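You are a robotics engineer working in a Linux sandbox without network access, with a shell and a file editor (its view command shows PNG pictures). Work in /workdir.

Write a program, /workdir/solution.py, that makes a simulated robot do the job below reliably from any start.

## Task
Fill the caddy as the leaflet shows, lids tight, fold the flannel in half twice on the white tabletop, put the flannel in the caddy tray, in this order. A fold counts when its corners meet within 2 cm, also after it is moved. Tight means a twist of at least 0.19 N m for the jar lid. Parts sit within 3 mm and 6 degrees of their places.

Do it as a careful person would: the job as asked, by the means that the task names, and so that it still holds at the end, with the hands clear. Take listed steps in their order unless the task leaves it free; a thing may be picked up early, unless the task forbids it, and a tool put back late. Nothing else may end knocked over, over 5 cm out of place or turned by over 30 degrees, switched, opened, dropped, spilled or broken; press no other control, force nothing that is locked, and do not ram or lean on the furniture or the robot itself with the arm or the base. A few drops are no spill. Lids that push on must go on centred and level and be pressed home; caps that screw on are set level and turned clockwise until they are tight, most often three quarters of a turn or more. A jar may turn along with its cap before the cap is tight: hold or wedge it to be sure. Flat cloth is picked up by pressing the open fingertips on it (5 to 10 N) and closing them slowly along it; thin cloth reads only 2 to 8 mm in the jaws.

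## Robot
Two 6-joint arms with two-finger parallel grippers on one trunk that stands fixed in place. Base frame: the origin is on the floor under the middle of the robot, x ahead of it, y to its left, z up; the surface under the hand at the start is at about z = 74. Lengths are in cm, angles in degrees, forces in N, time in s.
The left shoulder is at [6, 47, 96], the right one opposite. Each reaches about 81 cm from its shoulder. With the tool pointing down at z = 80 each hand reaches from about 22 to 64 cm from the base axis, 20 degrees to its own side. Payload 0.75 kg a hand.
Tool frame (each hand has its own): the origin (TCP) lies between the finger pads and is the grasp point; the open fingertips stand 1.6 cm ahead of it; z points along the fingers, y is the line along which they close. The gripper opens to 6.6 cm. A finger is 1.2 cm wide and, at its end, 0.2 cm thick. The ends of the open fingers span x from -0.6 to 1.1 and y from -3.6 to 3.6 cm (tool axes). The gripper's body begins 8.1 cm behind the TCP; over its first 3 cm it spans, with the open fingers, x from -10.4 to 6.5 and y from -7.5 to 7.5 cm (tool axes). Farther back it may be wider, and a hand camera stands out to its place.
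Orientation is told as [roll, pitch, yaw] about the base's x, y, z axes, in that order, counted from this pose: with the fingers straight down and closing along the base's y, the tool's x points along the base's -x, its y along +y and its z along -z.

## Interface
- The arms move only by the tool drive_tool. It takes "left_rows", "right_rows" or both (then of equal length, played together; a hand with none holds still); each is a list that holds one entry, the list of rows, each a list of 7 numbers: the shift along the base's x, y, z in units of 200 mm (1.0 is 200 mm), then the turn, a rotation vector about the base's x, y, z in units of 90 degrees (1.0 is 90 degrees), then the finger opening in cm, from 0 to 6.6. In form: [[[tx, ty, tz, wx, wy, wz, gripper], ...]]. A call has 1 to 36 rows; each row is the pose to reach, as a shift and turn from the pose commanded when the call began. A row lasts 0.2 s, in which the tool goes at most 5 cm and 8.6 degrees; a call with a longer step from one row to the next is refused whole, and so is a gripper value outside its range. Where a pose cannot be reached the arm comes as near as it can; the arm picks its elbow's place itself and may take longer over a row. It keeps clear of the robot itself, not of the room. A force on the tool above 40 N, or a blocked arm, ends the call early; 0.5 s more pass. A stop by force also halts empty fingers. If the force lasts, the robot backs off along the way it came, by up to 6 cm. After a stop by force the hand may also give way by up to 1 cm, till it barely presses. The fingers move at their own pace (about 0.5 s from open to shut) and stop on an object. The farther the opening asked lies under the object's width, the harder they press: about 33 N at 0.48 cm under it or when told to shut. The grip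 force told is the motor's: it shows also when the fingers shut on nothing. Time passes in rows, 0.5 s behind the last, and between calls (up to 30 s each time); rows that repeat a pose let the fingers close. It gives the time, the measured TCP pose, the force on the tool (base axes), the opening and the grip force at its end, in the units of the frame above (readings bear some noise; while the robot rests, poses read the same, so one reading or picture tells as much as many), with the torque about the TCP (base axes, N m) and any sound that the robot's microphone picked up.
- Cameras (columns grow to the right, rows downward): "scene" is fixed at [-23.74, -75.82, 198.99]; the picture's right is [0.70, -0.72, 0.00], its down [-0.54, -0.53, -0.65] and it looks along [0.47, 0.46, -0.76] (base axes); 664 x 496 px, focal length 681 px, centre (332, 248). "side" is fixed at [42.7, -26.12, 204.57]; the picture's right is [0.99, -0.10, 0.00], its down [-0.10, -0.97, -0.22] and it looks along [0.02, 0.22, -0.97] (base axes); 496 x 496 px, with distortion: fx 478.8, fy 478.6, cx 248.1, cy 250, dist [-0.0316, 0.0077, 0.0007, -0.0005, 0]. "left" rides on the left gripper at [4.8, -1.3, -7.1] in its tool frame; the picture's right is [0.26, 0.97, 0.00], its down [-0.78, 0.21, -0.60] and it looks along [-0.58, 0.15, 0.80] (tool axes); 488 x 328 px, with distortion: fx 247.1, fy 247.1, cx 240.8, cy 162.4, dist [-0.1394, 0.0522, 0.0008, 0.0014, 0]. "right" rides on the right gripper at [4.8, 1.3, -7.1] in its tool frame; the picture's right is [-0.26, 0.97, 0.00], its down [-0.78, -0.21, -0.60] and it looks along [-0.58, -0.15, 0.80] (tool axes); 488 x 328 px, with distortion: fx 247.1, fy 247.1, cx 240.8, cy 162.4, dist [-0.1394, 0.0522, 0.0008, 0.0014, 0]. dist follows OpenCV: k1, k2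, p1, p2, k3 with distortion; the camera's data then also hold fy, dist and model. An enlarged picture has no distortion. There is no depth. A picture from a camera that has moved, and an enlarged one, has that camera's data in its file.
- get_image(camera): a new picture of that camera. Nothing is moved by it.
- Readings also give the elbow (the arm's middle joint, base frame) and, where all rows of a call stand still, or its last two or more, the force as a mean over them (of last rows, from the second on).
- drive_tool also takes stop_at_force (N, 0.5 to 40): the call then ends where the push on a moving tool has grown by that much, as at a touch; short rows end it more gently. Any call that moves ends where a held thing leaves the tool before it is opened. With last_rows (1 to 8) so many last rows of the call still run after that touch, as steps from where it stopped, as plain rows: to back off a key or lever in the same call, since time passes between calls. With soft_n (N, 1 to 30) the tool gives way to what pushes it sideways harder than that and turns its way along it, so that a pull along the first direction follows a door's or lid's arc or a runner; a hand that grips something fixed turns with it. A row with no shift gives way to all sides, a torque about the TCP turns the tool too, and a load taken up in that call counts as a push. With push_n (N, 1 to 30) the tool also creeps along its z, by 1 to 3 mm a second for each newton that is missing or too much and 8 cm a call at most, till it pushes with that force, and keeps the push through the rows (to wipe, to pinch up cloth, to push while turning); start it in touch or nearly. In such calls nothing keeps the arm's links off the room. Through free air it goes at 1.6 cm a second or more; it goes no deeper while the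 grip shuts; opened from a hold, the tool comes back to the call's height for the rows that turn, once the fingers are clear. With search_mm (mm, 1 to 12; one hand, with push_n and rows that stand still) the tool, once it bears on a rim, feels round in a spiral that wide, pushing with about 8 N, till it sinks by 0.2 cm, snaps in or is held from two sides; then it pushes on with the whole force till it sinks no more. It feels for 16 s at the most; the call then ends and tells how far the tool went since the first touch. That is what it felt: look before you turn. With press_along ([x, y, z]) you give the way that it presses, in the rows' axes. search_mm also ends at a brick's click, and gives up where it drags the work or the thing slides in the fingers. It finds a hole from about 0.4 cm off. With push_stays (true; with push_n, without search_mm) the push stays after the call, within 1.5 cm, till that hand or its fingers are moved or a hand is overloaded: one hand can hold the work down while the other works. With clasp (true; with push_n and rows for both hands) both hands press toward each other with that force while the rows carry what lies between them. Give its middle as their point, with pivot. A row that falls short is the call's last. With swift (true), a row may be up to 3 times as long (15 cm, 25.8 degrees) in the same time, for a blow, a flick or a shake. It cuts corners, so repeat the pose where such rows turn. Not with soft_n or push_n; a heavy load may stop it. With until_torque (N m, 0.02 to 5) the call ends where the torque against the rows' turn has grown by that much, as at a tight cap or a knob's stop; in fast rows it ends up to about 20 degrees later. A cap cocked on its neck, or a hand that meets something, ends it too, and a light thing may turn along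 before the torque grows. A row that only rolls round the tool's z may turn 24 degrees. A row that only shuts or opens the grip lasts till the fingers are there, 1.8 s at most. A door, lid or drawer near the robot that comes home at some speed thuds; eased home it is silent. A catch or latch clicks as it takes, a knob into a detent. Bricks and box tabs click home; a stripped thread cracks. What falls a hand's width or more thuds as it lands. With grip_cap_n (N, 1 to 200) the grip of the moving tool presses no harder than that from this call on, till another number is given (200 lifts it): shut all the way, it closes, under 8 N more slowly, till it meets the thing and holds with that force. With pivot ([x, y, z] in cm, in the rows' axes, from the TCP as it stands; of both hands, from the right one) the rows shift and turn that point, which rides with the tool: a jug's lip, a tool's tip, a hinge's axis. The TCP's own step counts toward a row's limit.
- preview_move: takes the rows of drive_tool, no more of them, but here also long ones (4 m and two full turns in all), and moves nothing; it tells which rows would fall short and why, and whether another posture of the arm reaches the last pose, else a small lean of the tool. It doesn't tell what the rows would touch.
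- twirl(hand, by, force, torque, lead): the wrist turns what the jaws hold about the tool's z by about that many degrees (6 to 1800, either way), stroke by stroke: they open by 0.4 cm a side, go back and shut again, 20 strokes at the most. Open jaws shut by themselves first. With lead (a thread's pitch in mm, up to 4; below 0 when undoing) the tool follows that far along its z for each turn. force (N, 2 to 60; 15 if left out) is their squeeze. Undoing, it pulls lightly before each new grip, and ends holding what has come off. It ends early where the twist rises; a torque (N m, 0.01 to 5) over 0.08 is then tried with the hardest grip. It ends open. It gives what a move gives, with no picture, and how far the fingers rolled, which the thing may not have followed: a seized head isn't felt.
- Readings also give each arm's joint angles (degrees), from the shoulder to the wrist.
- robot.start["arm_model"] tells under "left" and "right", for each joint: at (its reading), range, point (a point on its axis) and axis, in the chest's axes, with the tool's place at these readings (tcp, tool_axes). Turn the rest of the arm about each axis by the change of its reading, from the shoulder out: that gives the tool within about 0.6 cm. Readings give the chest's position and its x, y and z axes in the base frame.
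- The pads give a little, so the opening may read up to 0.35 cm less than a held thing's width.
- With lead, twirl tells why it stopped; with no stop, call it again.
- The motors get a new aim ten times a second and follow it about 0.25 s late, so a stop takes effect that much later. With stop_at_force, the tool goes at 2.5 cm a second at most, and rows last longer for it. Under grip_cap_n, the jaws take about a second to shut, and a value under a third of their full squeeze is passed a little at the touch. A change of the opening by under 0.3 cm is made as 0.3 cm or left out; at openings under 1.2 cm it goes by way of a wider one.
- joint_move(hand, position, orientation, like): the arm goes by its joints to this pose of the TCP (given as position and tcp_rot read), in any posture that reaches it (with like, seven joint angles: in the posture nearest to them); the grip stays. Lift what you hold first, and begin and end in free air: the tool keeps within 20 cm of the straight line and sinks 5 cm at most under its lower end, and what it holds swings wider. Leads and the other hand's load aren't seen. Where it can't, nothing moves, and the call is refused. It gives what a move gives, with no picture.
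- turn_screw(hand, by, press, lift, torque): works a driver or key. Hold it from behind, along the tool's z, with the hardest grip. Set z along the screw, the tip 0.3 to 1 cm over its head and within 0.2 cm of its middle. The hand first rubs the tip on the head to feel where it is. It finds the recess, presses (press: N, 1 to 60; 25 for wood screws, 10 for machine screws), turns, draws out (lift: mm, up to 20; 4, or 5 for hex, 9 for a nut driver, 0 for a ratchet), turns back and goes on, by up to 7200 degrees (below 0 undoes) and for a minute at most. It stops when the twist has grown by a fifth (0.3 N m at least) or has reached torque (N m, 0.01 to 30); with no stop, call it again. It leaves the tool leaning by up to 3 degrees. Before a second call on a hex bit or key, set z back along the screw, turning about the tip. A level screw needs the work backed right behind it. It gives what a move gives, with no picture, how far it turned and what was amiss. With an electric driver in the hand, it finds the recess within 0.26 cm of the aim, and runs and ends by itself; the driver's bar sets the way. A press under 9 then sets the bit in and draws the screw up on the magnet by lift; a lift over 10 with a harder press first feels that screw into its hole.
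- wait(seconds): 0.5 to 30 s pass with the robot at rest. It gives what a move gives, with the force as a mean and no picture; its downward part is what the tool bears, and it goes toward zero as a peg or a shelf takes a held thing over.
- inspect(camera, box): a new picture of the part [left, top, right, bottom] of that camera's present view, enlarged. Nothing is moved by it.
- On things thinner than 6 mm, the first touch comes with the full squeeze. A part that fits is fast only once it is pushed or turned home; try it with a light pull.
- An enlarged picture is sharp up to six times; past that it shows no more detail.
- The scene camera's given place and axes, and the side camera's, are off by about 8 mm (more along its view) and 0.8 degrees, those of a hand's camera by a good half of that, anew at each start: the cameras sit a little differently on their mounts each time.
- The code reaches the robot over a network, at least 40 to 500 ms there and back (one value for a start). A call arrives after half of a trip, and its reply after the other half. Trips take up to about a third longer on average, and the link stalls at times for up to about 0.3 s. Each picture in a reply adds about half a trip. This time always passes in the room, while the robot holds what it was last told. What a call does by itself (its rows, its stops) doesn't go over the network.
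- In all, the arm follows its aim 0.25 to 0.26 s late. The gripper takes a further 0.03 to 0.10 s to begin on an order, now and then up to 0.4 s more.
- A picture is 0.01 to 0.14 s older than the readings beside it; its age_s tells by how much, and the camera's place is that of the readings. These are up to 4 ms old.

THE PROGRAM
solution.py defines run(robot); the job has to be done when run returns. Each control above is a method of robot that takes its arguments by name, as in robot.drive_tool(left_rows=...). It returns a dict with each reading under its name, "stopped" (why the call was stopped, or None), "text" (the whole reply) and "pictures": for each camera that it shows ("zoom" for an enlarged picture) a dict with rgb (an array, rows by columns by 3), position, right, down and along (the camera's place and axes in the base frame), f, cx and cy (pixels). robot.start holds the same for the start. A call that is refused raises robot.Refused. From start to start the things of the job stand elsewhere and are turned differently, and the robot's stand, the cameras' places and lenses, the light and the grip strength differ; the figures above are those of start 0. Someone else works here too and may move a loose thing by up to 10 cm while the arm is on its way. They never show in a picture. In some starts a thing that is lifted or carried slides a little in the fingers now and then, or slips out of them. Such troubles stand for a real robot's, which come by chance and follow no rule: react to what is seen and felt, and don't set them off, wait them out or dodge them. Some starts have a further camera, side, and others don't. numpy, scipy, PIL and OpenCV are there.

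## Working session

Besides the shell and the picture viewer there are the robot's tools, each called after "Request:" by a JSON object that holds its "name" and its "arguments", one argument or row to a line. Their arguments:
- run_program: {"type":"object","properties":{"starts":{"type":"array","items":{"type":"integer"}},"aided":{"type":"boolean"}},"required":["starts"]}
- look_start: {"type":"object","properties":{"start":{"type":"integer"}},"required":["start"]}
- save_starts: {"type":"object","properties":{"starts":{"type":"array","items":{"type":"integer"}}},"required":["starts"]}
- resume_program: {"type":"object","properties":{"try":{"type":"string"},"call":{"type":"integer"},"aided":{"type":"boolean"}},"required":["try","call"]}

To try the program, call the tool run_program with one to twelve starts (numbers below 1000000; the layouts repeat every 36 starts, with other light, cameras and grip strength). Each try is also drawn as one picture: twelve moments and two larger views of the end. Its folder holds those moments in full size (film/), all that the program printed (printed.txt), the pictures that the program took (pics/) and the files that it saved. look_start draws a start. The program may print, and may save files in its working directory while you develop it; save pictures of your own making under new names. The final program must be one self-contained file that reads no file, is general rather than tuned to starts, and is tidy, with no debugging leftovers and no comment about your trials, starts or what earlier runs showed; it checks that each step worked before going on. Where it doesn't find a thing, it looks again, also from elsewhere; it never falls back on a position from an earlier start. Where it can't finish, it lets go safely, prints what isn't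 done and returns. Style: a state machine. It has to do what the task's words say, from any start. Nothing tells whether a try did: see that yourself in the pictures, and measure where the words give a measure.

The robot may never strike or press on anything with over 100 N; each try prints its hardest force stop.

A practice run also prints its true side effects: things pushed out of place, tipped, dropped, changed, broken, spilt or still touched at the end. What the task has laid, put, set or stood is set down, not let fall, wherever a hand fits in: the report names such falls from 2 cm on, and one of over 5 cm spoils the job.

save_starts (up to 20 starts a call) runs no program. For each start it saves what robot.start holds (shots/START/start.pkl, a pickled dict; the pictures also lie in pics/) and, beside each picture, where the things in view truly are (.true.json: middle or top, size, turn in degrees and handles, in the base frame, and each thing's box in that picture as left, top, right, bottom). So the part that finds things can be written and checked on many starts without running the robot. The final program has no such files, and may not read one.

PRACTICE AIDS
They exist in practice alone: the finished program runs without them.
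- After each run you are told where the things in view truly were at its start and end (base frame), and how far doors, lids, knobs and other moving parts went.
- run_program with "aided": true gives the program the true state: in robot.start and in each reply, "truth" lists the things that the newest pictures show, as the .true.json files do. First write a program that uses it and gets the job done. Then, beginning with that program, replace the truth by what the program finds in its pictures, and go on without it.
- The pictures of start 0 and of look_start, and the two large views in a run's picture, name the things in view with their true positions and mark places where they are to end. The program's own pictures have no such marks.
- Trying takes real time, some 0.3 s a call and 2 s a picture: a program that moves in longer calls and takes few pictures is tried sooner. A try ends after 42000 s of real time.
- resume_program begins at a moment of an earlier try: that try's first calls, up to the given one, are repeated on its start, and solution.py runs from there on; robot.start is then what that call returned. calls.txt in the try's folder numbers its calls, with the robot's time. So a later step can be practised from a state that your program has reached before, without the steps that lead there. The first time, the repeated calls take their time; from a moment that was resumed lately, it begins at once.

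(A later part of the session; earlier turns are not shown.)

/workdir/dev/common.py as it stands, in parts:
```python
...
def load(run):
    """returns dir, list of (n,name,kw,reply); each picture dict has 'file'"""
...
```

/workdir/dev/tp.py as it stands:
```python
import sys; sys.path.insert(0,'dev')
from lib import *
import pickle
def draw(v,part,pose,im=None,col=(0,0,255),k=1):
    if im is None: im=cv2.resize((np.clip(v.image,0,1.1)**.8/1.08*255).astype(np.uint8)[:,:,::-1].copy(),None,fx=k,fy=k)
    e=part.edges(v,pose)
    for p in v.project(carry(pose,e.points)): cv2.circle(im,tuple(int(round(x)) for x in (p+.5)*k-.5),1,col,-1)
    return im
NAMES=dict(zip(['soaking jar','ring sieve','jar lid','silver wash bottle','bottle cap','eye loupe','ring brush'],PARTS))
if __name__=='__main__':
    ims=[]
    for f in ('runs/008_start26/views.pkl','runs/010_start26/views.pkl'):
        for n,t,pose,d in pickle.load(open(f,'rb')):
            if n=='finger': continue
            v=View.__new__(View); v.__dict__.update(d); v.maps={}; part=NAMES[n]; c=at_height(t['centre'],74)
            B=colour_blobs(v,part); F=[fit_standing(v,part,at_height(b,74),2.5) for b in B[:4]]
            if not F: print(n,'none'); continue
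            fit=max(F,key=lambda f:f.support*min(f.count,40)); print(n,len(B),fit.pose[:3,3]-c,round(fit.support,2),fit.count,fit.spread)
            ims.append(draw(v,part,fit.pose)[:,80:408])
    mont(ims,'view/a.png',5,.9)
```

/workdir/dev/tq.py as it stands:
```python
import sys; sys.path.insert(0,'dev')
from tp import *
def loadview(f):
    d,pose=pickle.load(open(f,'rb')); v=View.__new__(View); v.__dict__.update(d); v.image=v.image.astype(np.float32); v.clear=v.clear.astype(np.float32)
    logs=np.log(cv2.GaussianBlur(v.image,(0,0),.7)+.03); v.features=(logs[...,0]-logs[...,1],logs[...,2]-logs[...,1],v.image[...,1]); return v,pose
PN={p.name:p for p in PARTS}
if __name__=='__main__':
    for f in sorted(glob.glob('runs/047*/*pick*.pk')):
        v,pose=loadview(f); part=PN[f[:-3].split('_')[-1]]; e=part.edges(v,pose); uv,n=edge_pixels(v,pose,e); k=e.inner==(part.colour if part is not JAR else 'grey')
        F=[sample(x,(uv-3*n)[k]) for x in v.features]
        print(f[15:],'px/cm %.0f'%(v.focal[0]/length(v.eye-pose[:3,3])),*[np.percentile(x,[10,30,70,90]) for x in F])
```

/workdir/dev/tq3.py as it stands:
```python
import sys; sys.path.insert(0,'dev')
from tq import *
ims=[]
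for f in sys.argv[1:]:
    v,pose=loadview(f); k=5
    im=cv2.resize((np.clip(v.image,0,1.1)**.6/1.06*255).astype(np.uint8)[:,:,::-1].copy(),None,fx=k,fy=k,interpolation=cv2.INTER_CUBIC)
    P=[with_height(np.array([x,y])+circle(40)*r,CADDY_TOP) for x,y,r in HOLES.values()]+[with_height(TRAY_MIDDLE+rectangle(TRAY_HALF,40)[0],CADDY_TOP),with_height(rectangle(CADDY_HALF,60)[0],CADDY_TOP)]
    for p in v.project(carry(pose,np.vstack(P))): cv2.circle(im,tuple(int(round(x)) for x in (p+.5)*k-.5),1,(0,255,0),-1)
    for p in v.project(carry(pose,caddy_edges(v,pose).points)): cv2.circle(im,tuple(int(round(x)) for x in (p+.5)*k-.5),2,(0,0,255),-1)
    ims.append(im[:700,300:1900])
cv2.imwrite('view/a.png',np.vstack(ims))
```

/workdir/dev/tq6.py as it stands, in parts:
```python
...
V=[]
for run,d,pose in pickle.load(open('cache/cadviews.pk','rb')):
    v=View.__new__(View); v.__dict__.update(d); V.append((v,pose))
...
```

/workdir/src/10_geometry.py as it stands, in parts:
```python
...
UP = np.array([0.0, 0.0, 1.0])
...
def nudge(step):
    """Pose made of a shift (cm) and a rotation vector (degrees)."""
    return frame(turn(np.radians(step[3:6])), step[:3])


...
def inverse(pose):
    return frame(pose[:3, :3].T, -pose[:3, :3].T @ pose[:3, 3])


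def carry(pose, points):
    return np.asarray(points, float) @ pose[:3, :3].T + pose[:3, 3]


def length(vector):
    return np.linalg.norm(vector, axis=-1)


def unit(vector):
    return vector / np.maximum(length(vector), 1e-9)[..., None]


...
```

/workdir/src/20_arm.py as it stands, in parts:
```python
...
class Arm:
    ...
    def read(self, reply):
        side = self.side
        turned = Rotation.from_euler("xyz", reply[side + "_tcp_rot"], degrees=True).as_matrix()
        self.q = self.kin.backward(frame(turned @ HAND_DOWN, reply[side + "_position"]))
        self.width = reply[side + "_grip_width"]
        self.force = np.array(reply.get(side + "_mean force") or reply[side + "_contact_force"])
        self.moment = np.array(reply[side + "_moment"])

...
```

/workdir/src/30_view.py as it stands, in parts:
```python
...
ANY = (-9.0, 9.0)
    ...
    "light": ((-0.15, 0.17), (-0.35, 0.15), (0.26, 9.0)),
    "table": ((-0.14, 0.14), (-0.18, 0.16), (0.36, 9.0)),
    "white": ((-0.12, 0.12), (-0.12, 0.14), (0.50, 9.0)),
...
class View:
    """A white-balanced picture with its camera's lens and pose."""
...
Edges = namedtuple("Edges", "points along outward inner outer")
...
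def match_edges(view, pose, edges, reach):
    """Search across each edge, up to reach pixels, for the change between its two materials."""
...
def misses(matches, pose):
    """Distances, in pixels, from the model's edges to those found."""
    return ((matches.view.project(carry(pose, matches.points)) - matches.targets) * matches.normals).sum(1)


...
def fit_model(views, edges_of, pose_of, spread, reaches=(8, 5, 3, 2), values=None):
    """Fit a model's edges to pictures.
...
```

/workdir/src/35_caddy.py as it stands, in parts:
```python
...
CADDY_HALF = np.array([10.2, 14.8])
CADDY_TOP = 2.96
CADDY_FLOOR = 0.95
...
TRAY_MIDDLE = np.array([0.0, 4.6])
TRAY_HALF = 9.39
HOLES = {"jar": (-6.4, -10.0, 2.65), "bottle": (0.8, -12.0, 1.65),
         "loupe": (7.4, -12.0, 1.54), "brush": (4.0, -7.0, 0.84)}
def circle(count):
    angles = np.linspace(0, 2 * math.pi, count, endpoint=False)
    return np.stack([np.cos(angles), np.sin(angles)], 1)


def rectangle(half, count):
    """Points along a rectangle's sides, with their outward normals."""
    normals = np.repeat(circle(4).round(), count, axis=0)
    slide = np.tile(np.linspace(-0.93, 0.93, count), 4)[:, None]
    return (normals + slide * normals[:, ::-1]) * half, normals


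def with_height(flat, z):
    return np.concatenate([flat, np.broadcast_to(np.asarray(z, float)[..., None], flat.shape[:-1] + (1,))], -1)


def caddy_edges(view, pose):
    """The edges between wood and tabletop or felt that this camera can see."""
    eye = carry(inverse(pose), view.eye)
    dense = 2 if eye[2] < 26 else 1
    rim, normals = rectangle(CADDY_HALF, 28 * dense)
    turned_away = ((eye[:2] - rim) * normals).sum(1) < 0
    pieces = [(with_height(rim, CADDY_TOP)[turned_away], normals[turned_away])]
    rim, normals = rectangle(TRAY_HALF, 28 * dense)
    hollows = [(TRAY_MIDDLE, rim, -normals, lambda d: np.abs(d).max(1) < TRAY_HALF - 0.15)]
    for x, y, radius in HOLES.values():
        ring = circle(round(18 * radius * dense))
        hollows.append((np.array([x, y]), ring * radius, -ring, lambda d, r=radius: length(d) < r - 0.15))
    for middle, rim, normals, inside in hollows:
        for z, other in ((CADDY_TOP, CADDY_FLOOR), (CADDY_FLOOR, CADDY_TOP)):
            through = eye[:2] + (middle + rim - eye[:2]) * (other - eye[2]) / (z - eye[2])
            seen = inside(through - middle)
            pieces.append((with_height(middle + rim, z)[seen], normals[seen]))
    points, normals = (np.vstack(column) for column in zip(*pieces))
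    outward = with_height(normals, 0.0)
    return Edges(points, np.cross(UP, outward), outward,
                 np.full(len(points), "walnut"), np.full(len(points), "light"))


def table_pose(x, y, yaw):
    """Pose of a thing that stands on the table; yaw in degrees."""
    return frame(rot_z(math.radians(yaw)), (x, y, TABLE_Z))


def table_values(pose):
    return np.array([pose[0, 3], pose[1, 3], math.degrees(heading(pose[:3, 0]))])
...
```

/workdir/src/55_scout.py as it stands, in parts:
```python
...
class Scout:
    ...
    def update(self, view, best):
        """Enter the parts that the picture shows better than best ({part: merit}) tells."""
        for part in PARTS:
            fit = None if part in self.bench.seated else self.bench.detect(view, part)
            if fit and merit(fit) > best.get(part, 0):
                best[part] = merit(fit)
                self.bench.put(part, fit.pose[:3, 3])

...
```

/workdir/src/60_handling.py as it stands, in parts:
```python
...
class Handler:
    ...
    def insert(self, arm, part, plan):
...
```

```bash
cd /workdir; for s in 2 4 20; do grep -E '^(left|right|\[)' runs/045_start$s/debug.txt | cut -c1-110 | sed -n '1,3p;8,11p;16,17p'; done; cat dev/cl0.py | head -80
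```

```text
left 0 [46.33 -4.74 94.21] 0.86 156 0.54 [ 48.26 -28.81  -7.17]
left 1 [ 23.88 -14.33 104.04] 0.94 215 0.98 [ 47.74 -28.8   -8.2 ]
left 2 [ 30.96 -17.87  97.52] 0.95 201 0.85 [ 47.58 -28.65  -8.24]
left 7 [ 48.29   1.35 102.86] 0.97 208 1.6 [ 47.24 -28.42  -8.31]
right 0 [ 41.44 -31.5   94.66] 0.91 187 1.6 [ 49.52 -27.15  -6.57]
right 1 [ 39.8  -40.41  92.04] 0.94 192 1.63 [ 49.45 -27.13  -6.63]
right 2 [ 47.71 -34.89  89.37] 0.83 180 1.67 [ 49.63 -26.94  -6.51]
right 7 [ 38.14 -28.9   93.34] 0.97 168 1.75 [ 49.6  -26.85  -6.57]
[0.59 0.66 0.49 1.75 1.22 1.15 1.01 0.91 0.62 0.82 1.06 1.25 0.67 1.14 0.82 0.81]
left 0 [38.99 -4.   93.01] 0.92 188 0.2 [  44.97  -29.79 -107.19]
left 1 [ 25.29 -18.02 100.04] 0.99 264 0.77 [  45.93  -29.17 -106.5 ]
left 2 [ 23.3  -16.12  97.39] 0.97 246 0.74 [  46.24  -28.99 -106.22]
left 7 [ 39.94  12.5  104.91] 0.95 183 1.7 [  46.17  -29.06 -106.54]
right 0 [ 34.12 -29.76 102.28] 0.93 239 1.68 [  45.34  -29.46 -107.16]
right 1 [ 35.64 -37.98  91.  ] 0.98 192 1.69 [  45.13  -29.6  -107.32]
right 2 [ 45.31 -33.42  94.51] 0.96 207 1.71 [  44.87  -29.75 -107.51]
right 7 [ 34.12 -26.87  93.26] 0.94 202 2.1 [  44.82  -29.84 -107.53]
[0.88 0.39 1.05 1.12 0.7  1.16 1.75 0.69 1.62 0.99 1.44 1.89 1.46 1.05 0.66 2.1 ]
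left 0 [36.6  -7.42 94.03] 0.89 153 0.06 [ 38.16 -32.12 -70.02]
left 1 [ 20.3  -20.11  99.91] 0.99 226 0.61 [ 38.61 -32.42 -69.72]
left 2 [ 24.7  -22.69  90.79] 0.94 204 1.32 [ 38.68 -32.52 -70.11]
left 7 [ 37.34   9.12 104.56] 0.91 170 4.74 [ 38.43 -32.49 -70.18]
right 0 [ 33.84 -35.76  94.94] 0.83 184 4.73 [ 37.71 -32.77 -70.7 ]
right 1 [ 33.01 -41.01  93.95] 0.83 178 4.81 [ 37.97 -32.75 -70.47]
right 2 [ 39.71 -28.08 102.92] 0.89 248 4.81 [ 37.89 -32.79 -70.53]
right 7 [ 32.58 -31.45  89.29] 0.8 113 4.91 [ 37.89 -32.88 -70.47]
[3.46 1.48 1.69 1.04 2.71 2.37 4.91 1.45 1.66 1.84 1.32 1.68 1.05 2.84 1.35 4.27]
def edge_at(view,p,inward):
    s=np.arange(-4,4,.05); P=at_height(p,74.1)+s[:,None]*inward
    m=sample(view.material('purple'),view.project(P))>.5
    return P[np.argmax(m)]
def tip_pose(R,p):
    low=max((R@np.array([x,0,1.6]))[2]*-1 for x in (-.6,.6))
    o=np.array(p,float)-R@np.array([0,0,1.6]); o[2]=p[2]+low
    return frame(R,o)
COMPL=np.radians([0.14,0.14,0.11,0.42,0.40,0.4])
def pressed(arm,q,force):
    return q+COMPL*arm.kin.torques(q,-force*UP,carry(arm.pose_at(q),[0,0,1.6]))
def save(name,view,scale=1):
    cv2.imwrite(name+'.jpg',(np.clip(view.image,0,1.1)**.8/1.08*255).astype(np.uint8)[:,:,::-1])
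def corners_true(robot,eyes):
    T=robot.truth; c=T['caddy']; M=eyes.caddy@inverse(table_pose(*c['centre'][:2],c['yaw']))
    return carry(M,T['flannel']['own_corners'])
def both(rig,goals,pace=3.5,grip=None):
    rig.follow({a:a.route(g if isinstance(g,list) else [g],pace) for a,g in goals.items()},None if grip is None else {a:grip for a in goals})
def press_on(rig,paths,F):
    cmd={a:[pressed(a,c,F) for c in a.commands(p)] for a,p in paths.items()}
    s=rig.play(cmd)
    if s: dbg('STOP',s)
def pinch(rig,spec,w,F=7):
    both(rig,{a:[tip_pose(R,g+5*UP),tip_pose(R,g+1.5*UP)] for a,(R,g) in spec.items()},grip=w)
    both(rig,{a:tip_pose(R,g+.3*UP) for a,(R,g) in spec.items()},pace=1)
    press_on(rig,{a:a.line(tip_pose(R,g),1.0) for a,(R,g) in spec.items()},F)
    dbg('pressed',*[a.place-tip_pose(*spec[a])[:3,3] for a in spec],*[a.force for a in spec])
    s=rig.play({a:[a.q+a.lag]*9 for a in spec},{a:np.linspace(w,0,7)[1:] for a in spec}); dbg('width',s,*[a.width for a in spec])
def arc(a,b,h,n):
    t=np.linspace(0,1,n+1)[1:]; s=(1-np.cos(np.pi*t))/2
    return a+(b-a)*s[:,None]+h*(1-np.abs(2*s-1)**1.5)[:,None]*UP
def shot(robot,eyes,name,at,r=22):
    save(name+'_a',eyes.look('scene',at,r)); C=corners_true(robot,eyes); dbg(name,C.ravel(),robot.truth['flannel'].get('lies_open')); return C
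def away(rig):
    both(rig,{a:[shifted(a.pose,8*UP),frame(hand_rotation(a.bearing(p)),p)] for a,p in ((rig.left,np.array([32,38,100.])),(rig.right,np.array([24,-76,102.])))})
def drag(robot,rig,eyes,x=23.9,y=1.0):
    L,Rr=rig.left,rig.right; eyes.look('scene'); C=corners_true(robot,eyes)
    lean=math.radians(10); RS={L:hand_rotation(-math.pi/2,lean),Rr:hand_rotation(math.pi/2,lean)}
    along=unit(at_height(C[0]-C[1],0)); inward=np.cross(along,UP); W=28.8
    a={L:at_height(C[0]+3*inward-2.5*along,74.2),Rr:at_height(C[1]+3*inward+2.5*along,74.2)}
    b={L:np.array([x+3,y+W/2-2.5,74.2]),Rr:np.array([x+3,y+2.5-W/2,74.2])}
    both(rig,{k:[tip_pose(RS[k],a[k]+12*UP),tip_pose(RS[k],a[k]+1*UP)] for k in a},grip=2.0)
    press_on(rig,{k:k.line(tip_pose(RS[k],a[k]),1.0) for k in a},5)
    press_on(rig,{k:[k.joints_for(tip_pose(RS[k],p)) for p in np.linspace(a[k],b[k],14)] for k in a},5)
    both(rig,{k:tip_pose(RS[k],b[k]+3*UP) for k in a},1.5)
    eyes.look('scene'); return corners_true(robot,eyes)
def pinch2(rig,spec,w,F=7,out=.7,still=1.0):
    """spec: arm -> (R, edge point, outward)"""
    g={a:at_height(e+(out-w/2)*o,74.15) for a,(R,e,o) in spec.items()}; RS={a:spec[a][0] for a in spec}
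    both(rig,{a:[tip_pose(RS[a],g[a]+6*UP),tip_pose(RS[a],g[a]+1.8*UP)] for a in spec},grip=w)
    both(rig,{a:tip_pose(RS[a],g[a]+.5*UP) for a in spec},pace=1)
    press_on(rig,{a:a.line(tip_pose(RS[a],g[a]),1.0) for a in spec},F)
    n=8; end={a:g[a]-still*w/2*spec[a][2] for a in spec}
    cmd={a:[pressed(a,c,F) for c in a.commands([a.joints_for(tip_pose(RS[a],p)) for p in np.linspace(g[a],end[a],n+1)[1:]])] for a in spec}
    s=rig.play({a:c+c[-1:]*2 for a,c in cmd.items()},{a:np.linspace(w,0,n+1)[1:] for a in spec})
    if s: press_on(rig,{a:a.line(tip_pose(RS[a],end[a]),1.0,least=4) for a in spec},F)
    dbg('width',(s or '')[:40],*[a.width for a in spec],*[carry(a.pose,[0,0,1.6])-end[a] for a in spec])
    return end
def peek(robot,eyes,name,at,r=15):
    save(name,eyes.look('side' if 'side' in eyes.fixed else 'scene',at,r)); eyes.look('scene'); C=corners_true(robot,eyes); dbg(name,C.ravel(),robot.truth['flannel'].get('lies_open')); return C
def spread(C): return max(length(a-b) for a in C for b in C)
def pinch3(rig,spec,w,F=7,z=74.15,n=8):
    """spec: arm -> (R, centre point)"""
    g={a:at_height(spec[a][1],z) for a in spec}; RS={a:spec[a][0] for a in spec}
    both(rig,{a:[tip_pose(RS[a],g[a]+6*UP),tip_pose(RS[a],g[a]+2.2*UP)] for a in spec},grip=w)
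    both(rig,{a:tip_pose(RS[a],g[a]+.7*UP) for a in spec},pace=1)
    press_on(rig,{a:a.line(tip_pose(RS[a],g[a]),1.0) for a in spec},F); z0=[a.place-tip_pose(RS[a],g[a])[:3,3] for a in spec]
    s=rig.play({a:[a.q+a.lag]*(n+3) for a in spec},{a:np.linspace(w,0,n+1)[1:] for a in spec})
    if s: press_on(rig,{a:a.line(tip_pose(RS[a],g[a]),1.0,least=4) for a in spec},F)
    dbg('width',(s or '')[:40],*[a.width for a in spec],*z0,*[a.place-tip_pose(RS[a],g[a])[:3,3] for a in spec])
    return g
def lay_path(end,d,hang,run,h,n=22):
    """tips' path that ends at end (+h) after running along d"""
    u=np.linspace(0,1,n)[:,None]
    return end-run*d*(1-u)+UP*(h+(hang-h)*np.sqrt(np.clip(1-u**2,0,1))*.5+(hang-h)*(1-u)*.5)
def tips(rig,RS,P): rig.follow({k:[k.joints_for(tip_pose(RS[k],p)) for p in P[k]] for k in P})
```

```bash
cd /workdir; python3 - <<'E'
def sub(f,a,b):
    s=open(f).read(); assert a in s,(f,a); open(f,'w').write(s.replace(a,b))
sub('src/30_view.py','''    "table":''','''    "felt": ((-0.15, 0.13), (-0.35, 0.15), ANY),
    "table":''')
s=open('src/35_caddy.py').read()
a=s.index('def caddy_edges'); b=s.index('def table_pose')
s=s[:a]+'''def caddy_edges(view, pose):
    """The edges between wood and tabletop or felt that this camera can see.

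    A wall that is seen at a grazing angle mirrors the felt and looks pale, so
    its foot is used only where the camera faces it well.
    """
    eye = carry(inverse(pose), view.eye)
    dense = 2 if eye[2] < 26 else 1
    rim, normals = rectangle(CADDY_HALF, 28 * dense)
    turned_away = ((eye[:2] - rim) * normals).sum(1) < 0
    pieces = [(with_height(rim, CADDY_TOP)[turned_away], normals[turned_away], ["light"] * turned_away.sum())]
    rim, normals = rectangle(TRAY_HALF, 28 * dense)
    hollows = [(TRAY_MIDDLE, rim, -normals, "light", lambda d: np.abs(d).max(1) < TRAY_HALF - 0.15)]
    for x, y, radius in HOLES.values():
        ring = circle(round((14 * radius + 10) * dense))
        hollows.append((np.array([x, y]), ring * radius, -ring, "felt", lambda d, r=radius: length(d) < r - 0.15))
    for middle, rim, normals, floor, inside in hollows:
        top, foot = (with_height(middle + rim, z) for z in (CADDY_TOP, CADDY_FLOOR))
        facing = np.degrees(np.arcsin((unit(eye - foot)[:, :2] * normals).sum(1)))
        for points, other, sharp in ((top, CADDY_FLOOR, facing < 6), (foot, CADDY_TOP, facing > 21)):
            through = eye + (points - eye) * (other - eye[2]) / (points[0, 2] - eye[2])
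            seen = sharp & (inside(through[:, :2] - middle) | (np.abs(facing) < 6) & (floor == "light"))
            pieces.append((points[seen], normals[seen], [floor] * seen.sum()))
    points, normals, beside = (np.concatenate(column) for column in zip(*pieces))
    outward = with_height(normals, 0.0)
    return Edges(points, np.cross(UP, outward), outward, np.full(len(points), "walnut"), beside)


'''+s[b:]
s=s.replace('["light"] * turned_away.sum()','np.full(turned_away.sum(), "light")').replace('[floor] * seen.sum()','np.full(seen.sum(), floor)')
open('src/35_caddy.py','w').write(s)
E
cat > dev/tq7.py <<'E'
import sys; sys.path.insert(0,'dev')
from tq import *
for f in sorted(glob.glob('runs/048*/*caddy_.pk')):
    v,pose=loadview(f); fit=fit_model([v],caddy_edges,lambda x:pose@nudge(x),[.5,.5,.2,.5,.5,.5],(10,6,4,3,2))
    print(f[5:],fit.values,round(fit.support,2),fit.count)
    d,_=pickle.load(open(f,'rb')); pickle.dump((d,fit.pose),open('/tmp/'+f[5:].replace('/','_'),'wb'))
V=[]
for run,d,pose in pickle.load(open('cache/cadviews.pk','rb')):
    v=View.__new__(View); v.__dict__.update(d); fit=fit_model([v],caddy_edges,lambda x:pose@nudge(x),[1,1,1,2,2,2],(4,3,2,2)); V.append([*fit.values,fit.support,fit.count])
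V=np.array(V); print(V.mean(0),V.std(0),V.min(0))
E
python3 dev/tq7.py; python3 dev/tq3.py /tmp/048_start15_062_caddy_.pk /tmp/048_start33_065_caddy_.pk; python3 -c "
import cv2; a=cv2.imread('view/a.png'); cv2.imwrite('view/a.png',cv2.resize(a,None,fx=.6,fy=.6,interpolation=cv2.INTER_AREA))"
```

```text
048_start15/008_caddy_.pk [-0.   -0.03 -0.03  0.03 -0.22  0.02] 0.89 67
048_start15/018_caddy_.pk [-0.02 -0.01 -0.01 -0.02 -0.06  0.1 ] 0.99 154
048_start15/028_caddy_.pk [ 0.02  0.   -0.   -0.02 -0.01 -0.11] 0.85 67
048_start15/034_caddy_.pk [ 0.    0.02  0.02 -0.09  0.04 -0.18] 0.84 92
048_start15/044_caddy_.pk [-0.    0.01  0.01 -0.    0.01 -0.01] 0.94 84
048_start15/053_caddy_.pk [-0.09  0.01 -0.04 -0.04 -0.12 -0.01] 0.89 109
048_start15/062_caddy_.pk [ 0.02  0.45 -0.   -0.08  0.02 -0.14] 0.9 47
048_start33/008_caddy_.pk [-0.09 -0.12 -0.01  0.03 -0.07  0.56] 0.98 57
048_start33/018_caddy_.pk [ 0.03  0.03 -0.   -0.2   0.18 -0.18] 0.97 179
048_start33/028_caddy_.pk [ 0.05  0.04  0.    0.    0.   -0.32] 0.89 54
048_start33/037_caddy_.pk [-0.04  0.03  0.06 -0.25 -0.22 -0.27] 0.88 92
048_start33/047_caddy_.pk [-0.01  0.    0.01 -0.04 -0.06 -0.03] 0.92 89
048_start33/056_caddy_.pk [-0.01  0.01 -0.02  0.04  0.07 -0.03] 0.87 111
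048_start33/065_caddy_.pk [ 0.01  0.48  0.01 -0.19 -0.1  -0.12] 1.0 60
[ -0.01   0.01  -0.    -0.08  -0.02   0.02   0.93 219.21] [ 0.03  0.02  0.03  0.2   0.16  0.13  0.05 77.31] [ -0.21  -0.05  -0.2   -0.8   -1.01  -0.16   0.79 117.  ]
```

View /workdir/view/a.png

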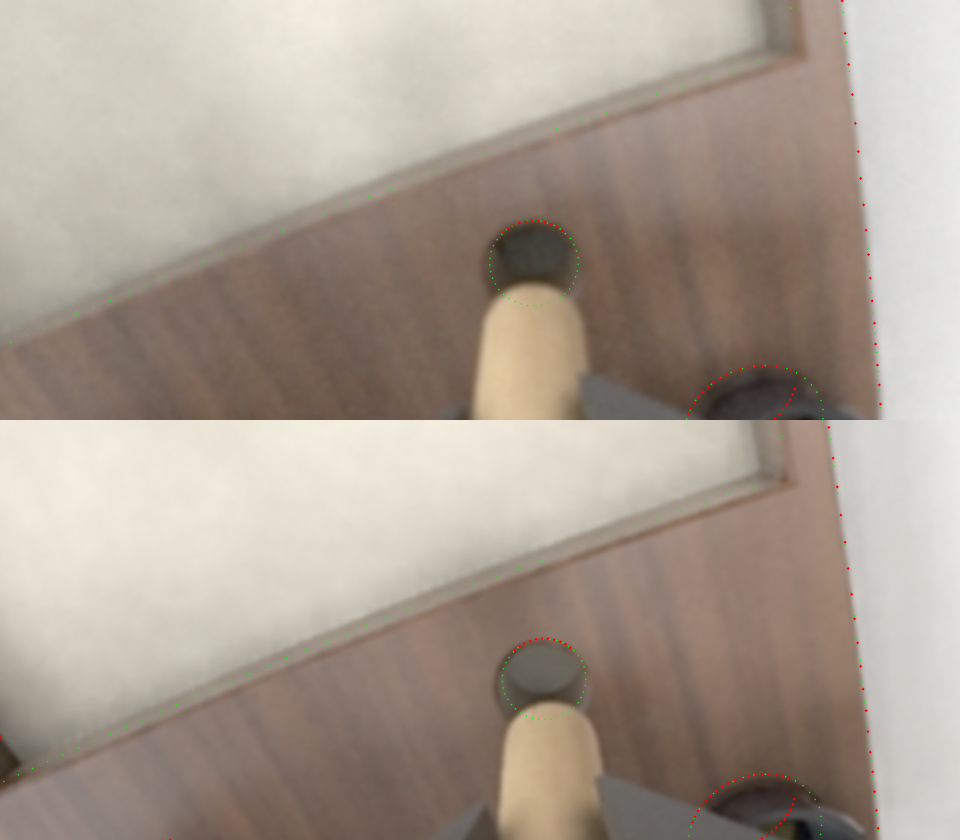

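```bash
cd /workdir; cat > dev/tq8.py <<'E'
import sys; sys.path.insert(0,'dev')
from tq import *
V=[]
for run,d,pose in pickle.load(open('cache/cadviews.pk','rb')):
    v=View.__new__(View); v.__dict__.update(d); V.append((v,pose))
for f in sorted(glob.glob('/tmp/048_start*caddy_.pk')): V.append(loadview(f))
names=['outx','outy','outz','trayx','tray+y','tray-y','trayz','floorz','px']+[h+'_'+k for h in HOLES for k in ('x','y','r','z')]; I={n:i for i,n in enumerate(names)}
N=np.zeros((len(names),)*2); b=np.zeros(len(names)); cnt=0
for v,pose in V:
    fit=fit_model([v],caddy_edges,lambda x:pose@nudge(x),[1,1,1,2,2,2],(4,3,2,2)); p=fit.pose; m=match_edges(v,p,caddy_edges(v,p),2); r=misses(m,p); P=m.points
    Jp=np.array([(misses(m,p@nudge(1e-3*e))-r)/1e-3 for e in np.eye(6)]).T
    D=np.array([(misses(m._replace(points=P+1e-3*e),p)-r)/1e-3 for e in np.eye(3)]).T
    G=np.zeros((len(P),len(names))); G[:,I['px']]=1
    for k,q in enumerate(P):
        top=q[2]>2; hole=[h for h,(x,y,R) in HOLES.items() if abs(length(q[:2]-(x,y))-R)<.01]
        if hole:
            h=hole[0]; u=unit(q[:2]-HOLES[h][:2]); G[k,I[h+'_x']]=D[k,0]; G[k,I[h+'_y']]=D[k,1]; G[k,I[h+'_r']]=D[k,:2]@u; G[k,I[h+'_z' if top else 'floorz']]=D[k,2]
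        elif abs(abs(q[0])-10.2)<.01: G[k,I['outx']]=D[k,0]*np.sign(q[0]); G[k,I['outz']]=D[k,2]
        elif abs(abs(q[1])-14.8)<.01: G[k,I['outy']]=D[k,1]*np.sign(q[1]); G[k,I['outz']]=D[k,2]
        else:
            G[k,I['trayz' if top else 'floorz']]=D[k,2]
            if abs(abs(q[0])-TRAY_HALF)<.01: G[k,I['trayx']]=D[k,0]*np.sign(q[0])
            else: G[k,I['tray+y' if q[1]>4 else 'tray-y']]=D[k,1]
    w=1/np.sqrt(1+(r/.6)**2)/.4; Jp*=w[:,None]; G*=w[:,None]; r=r*w
    H=np.linalg.inv(Jp.T@Jp+np.diag([1,1,1,.5,.5,.5])*4); G2=G-Jp@(H@(Jp.T@G)); N+=G.T@G2; b+=G2.T@r; cnt+=len(r)
pr=np.full(len(names),.2); pr[I['outy']]=.002; pr[I['outz']]=.002; pr[I['px']]=1
C=np.linalg.inv(N+np.diag(pr**-2.)); x=-C@b
print(cnt,' '.join('%s %.3f(%.3f)'%(n,a,s) for n,a,s in zip(names,x,np.sqrt(np.diag(C)))))
E
python3 dev/tq8.py
```

```text
13768 outx -0.002(0.002) outy 0.000(0.002) outz 0.000(0.002) trayx -0.039(0.004) tray+y -0.042(0.005) tray-y 0.033(0.004) trayz -0.093(0.009) floorz 0.013(0.006) px -0.064(0.018) jar_x -0.002(0.003) jar_y 0.003(0.004) jar_r -0.033(0.003) jar_z -0.064(0.009) bottle_x -0.004(0.004) bottle_y -0.002(0.004) bottle_r -0.022(0.003) bottle_z -0.046(0.011) loupe_x -0.006(0.004) loupe_y -0.003(0.004) loupe_r -0.020(0.004) loupe_z -0.045(0.011) brush_x -0.011(0.005) brush_y 0.011(0.006) brush_r 0.011(0.005) brush_z -0.027(0.017)
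```

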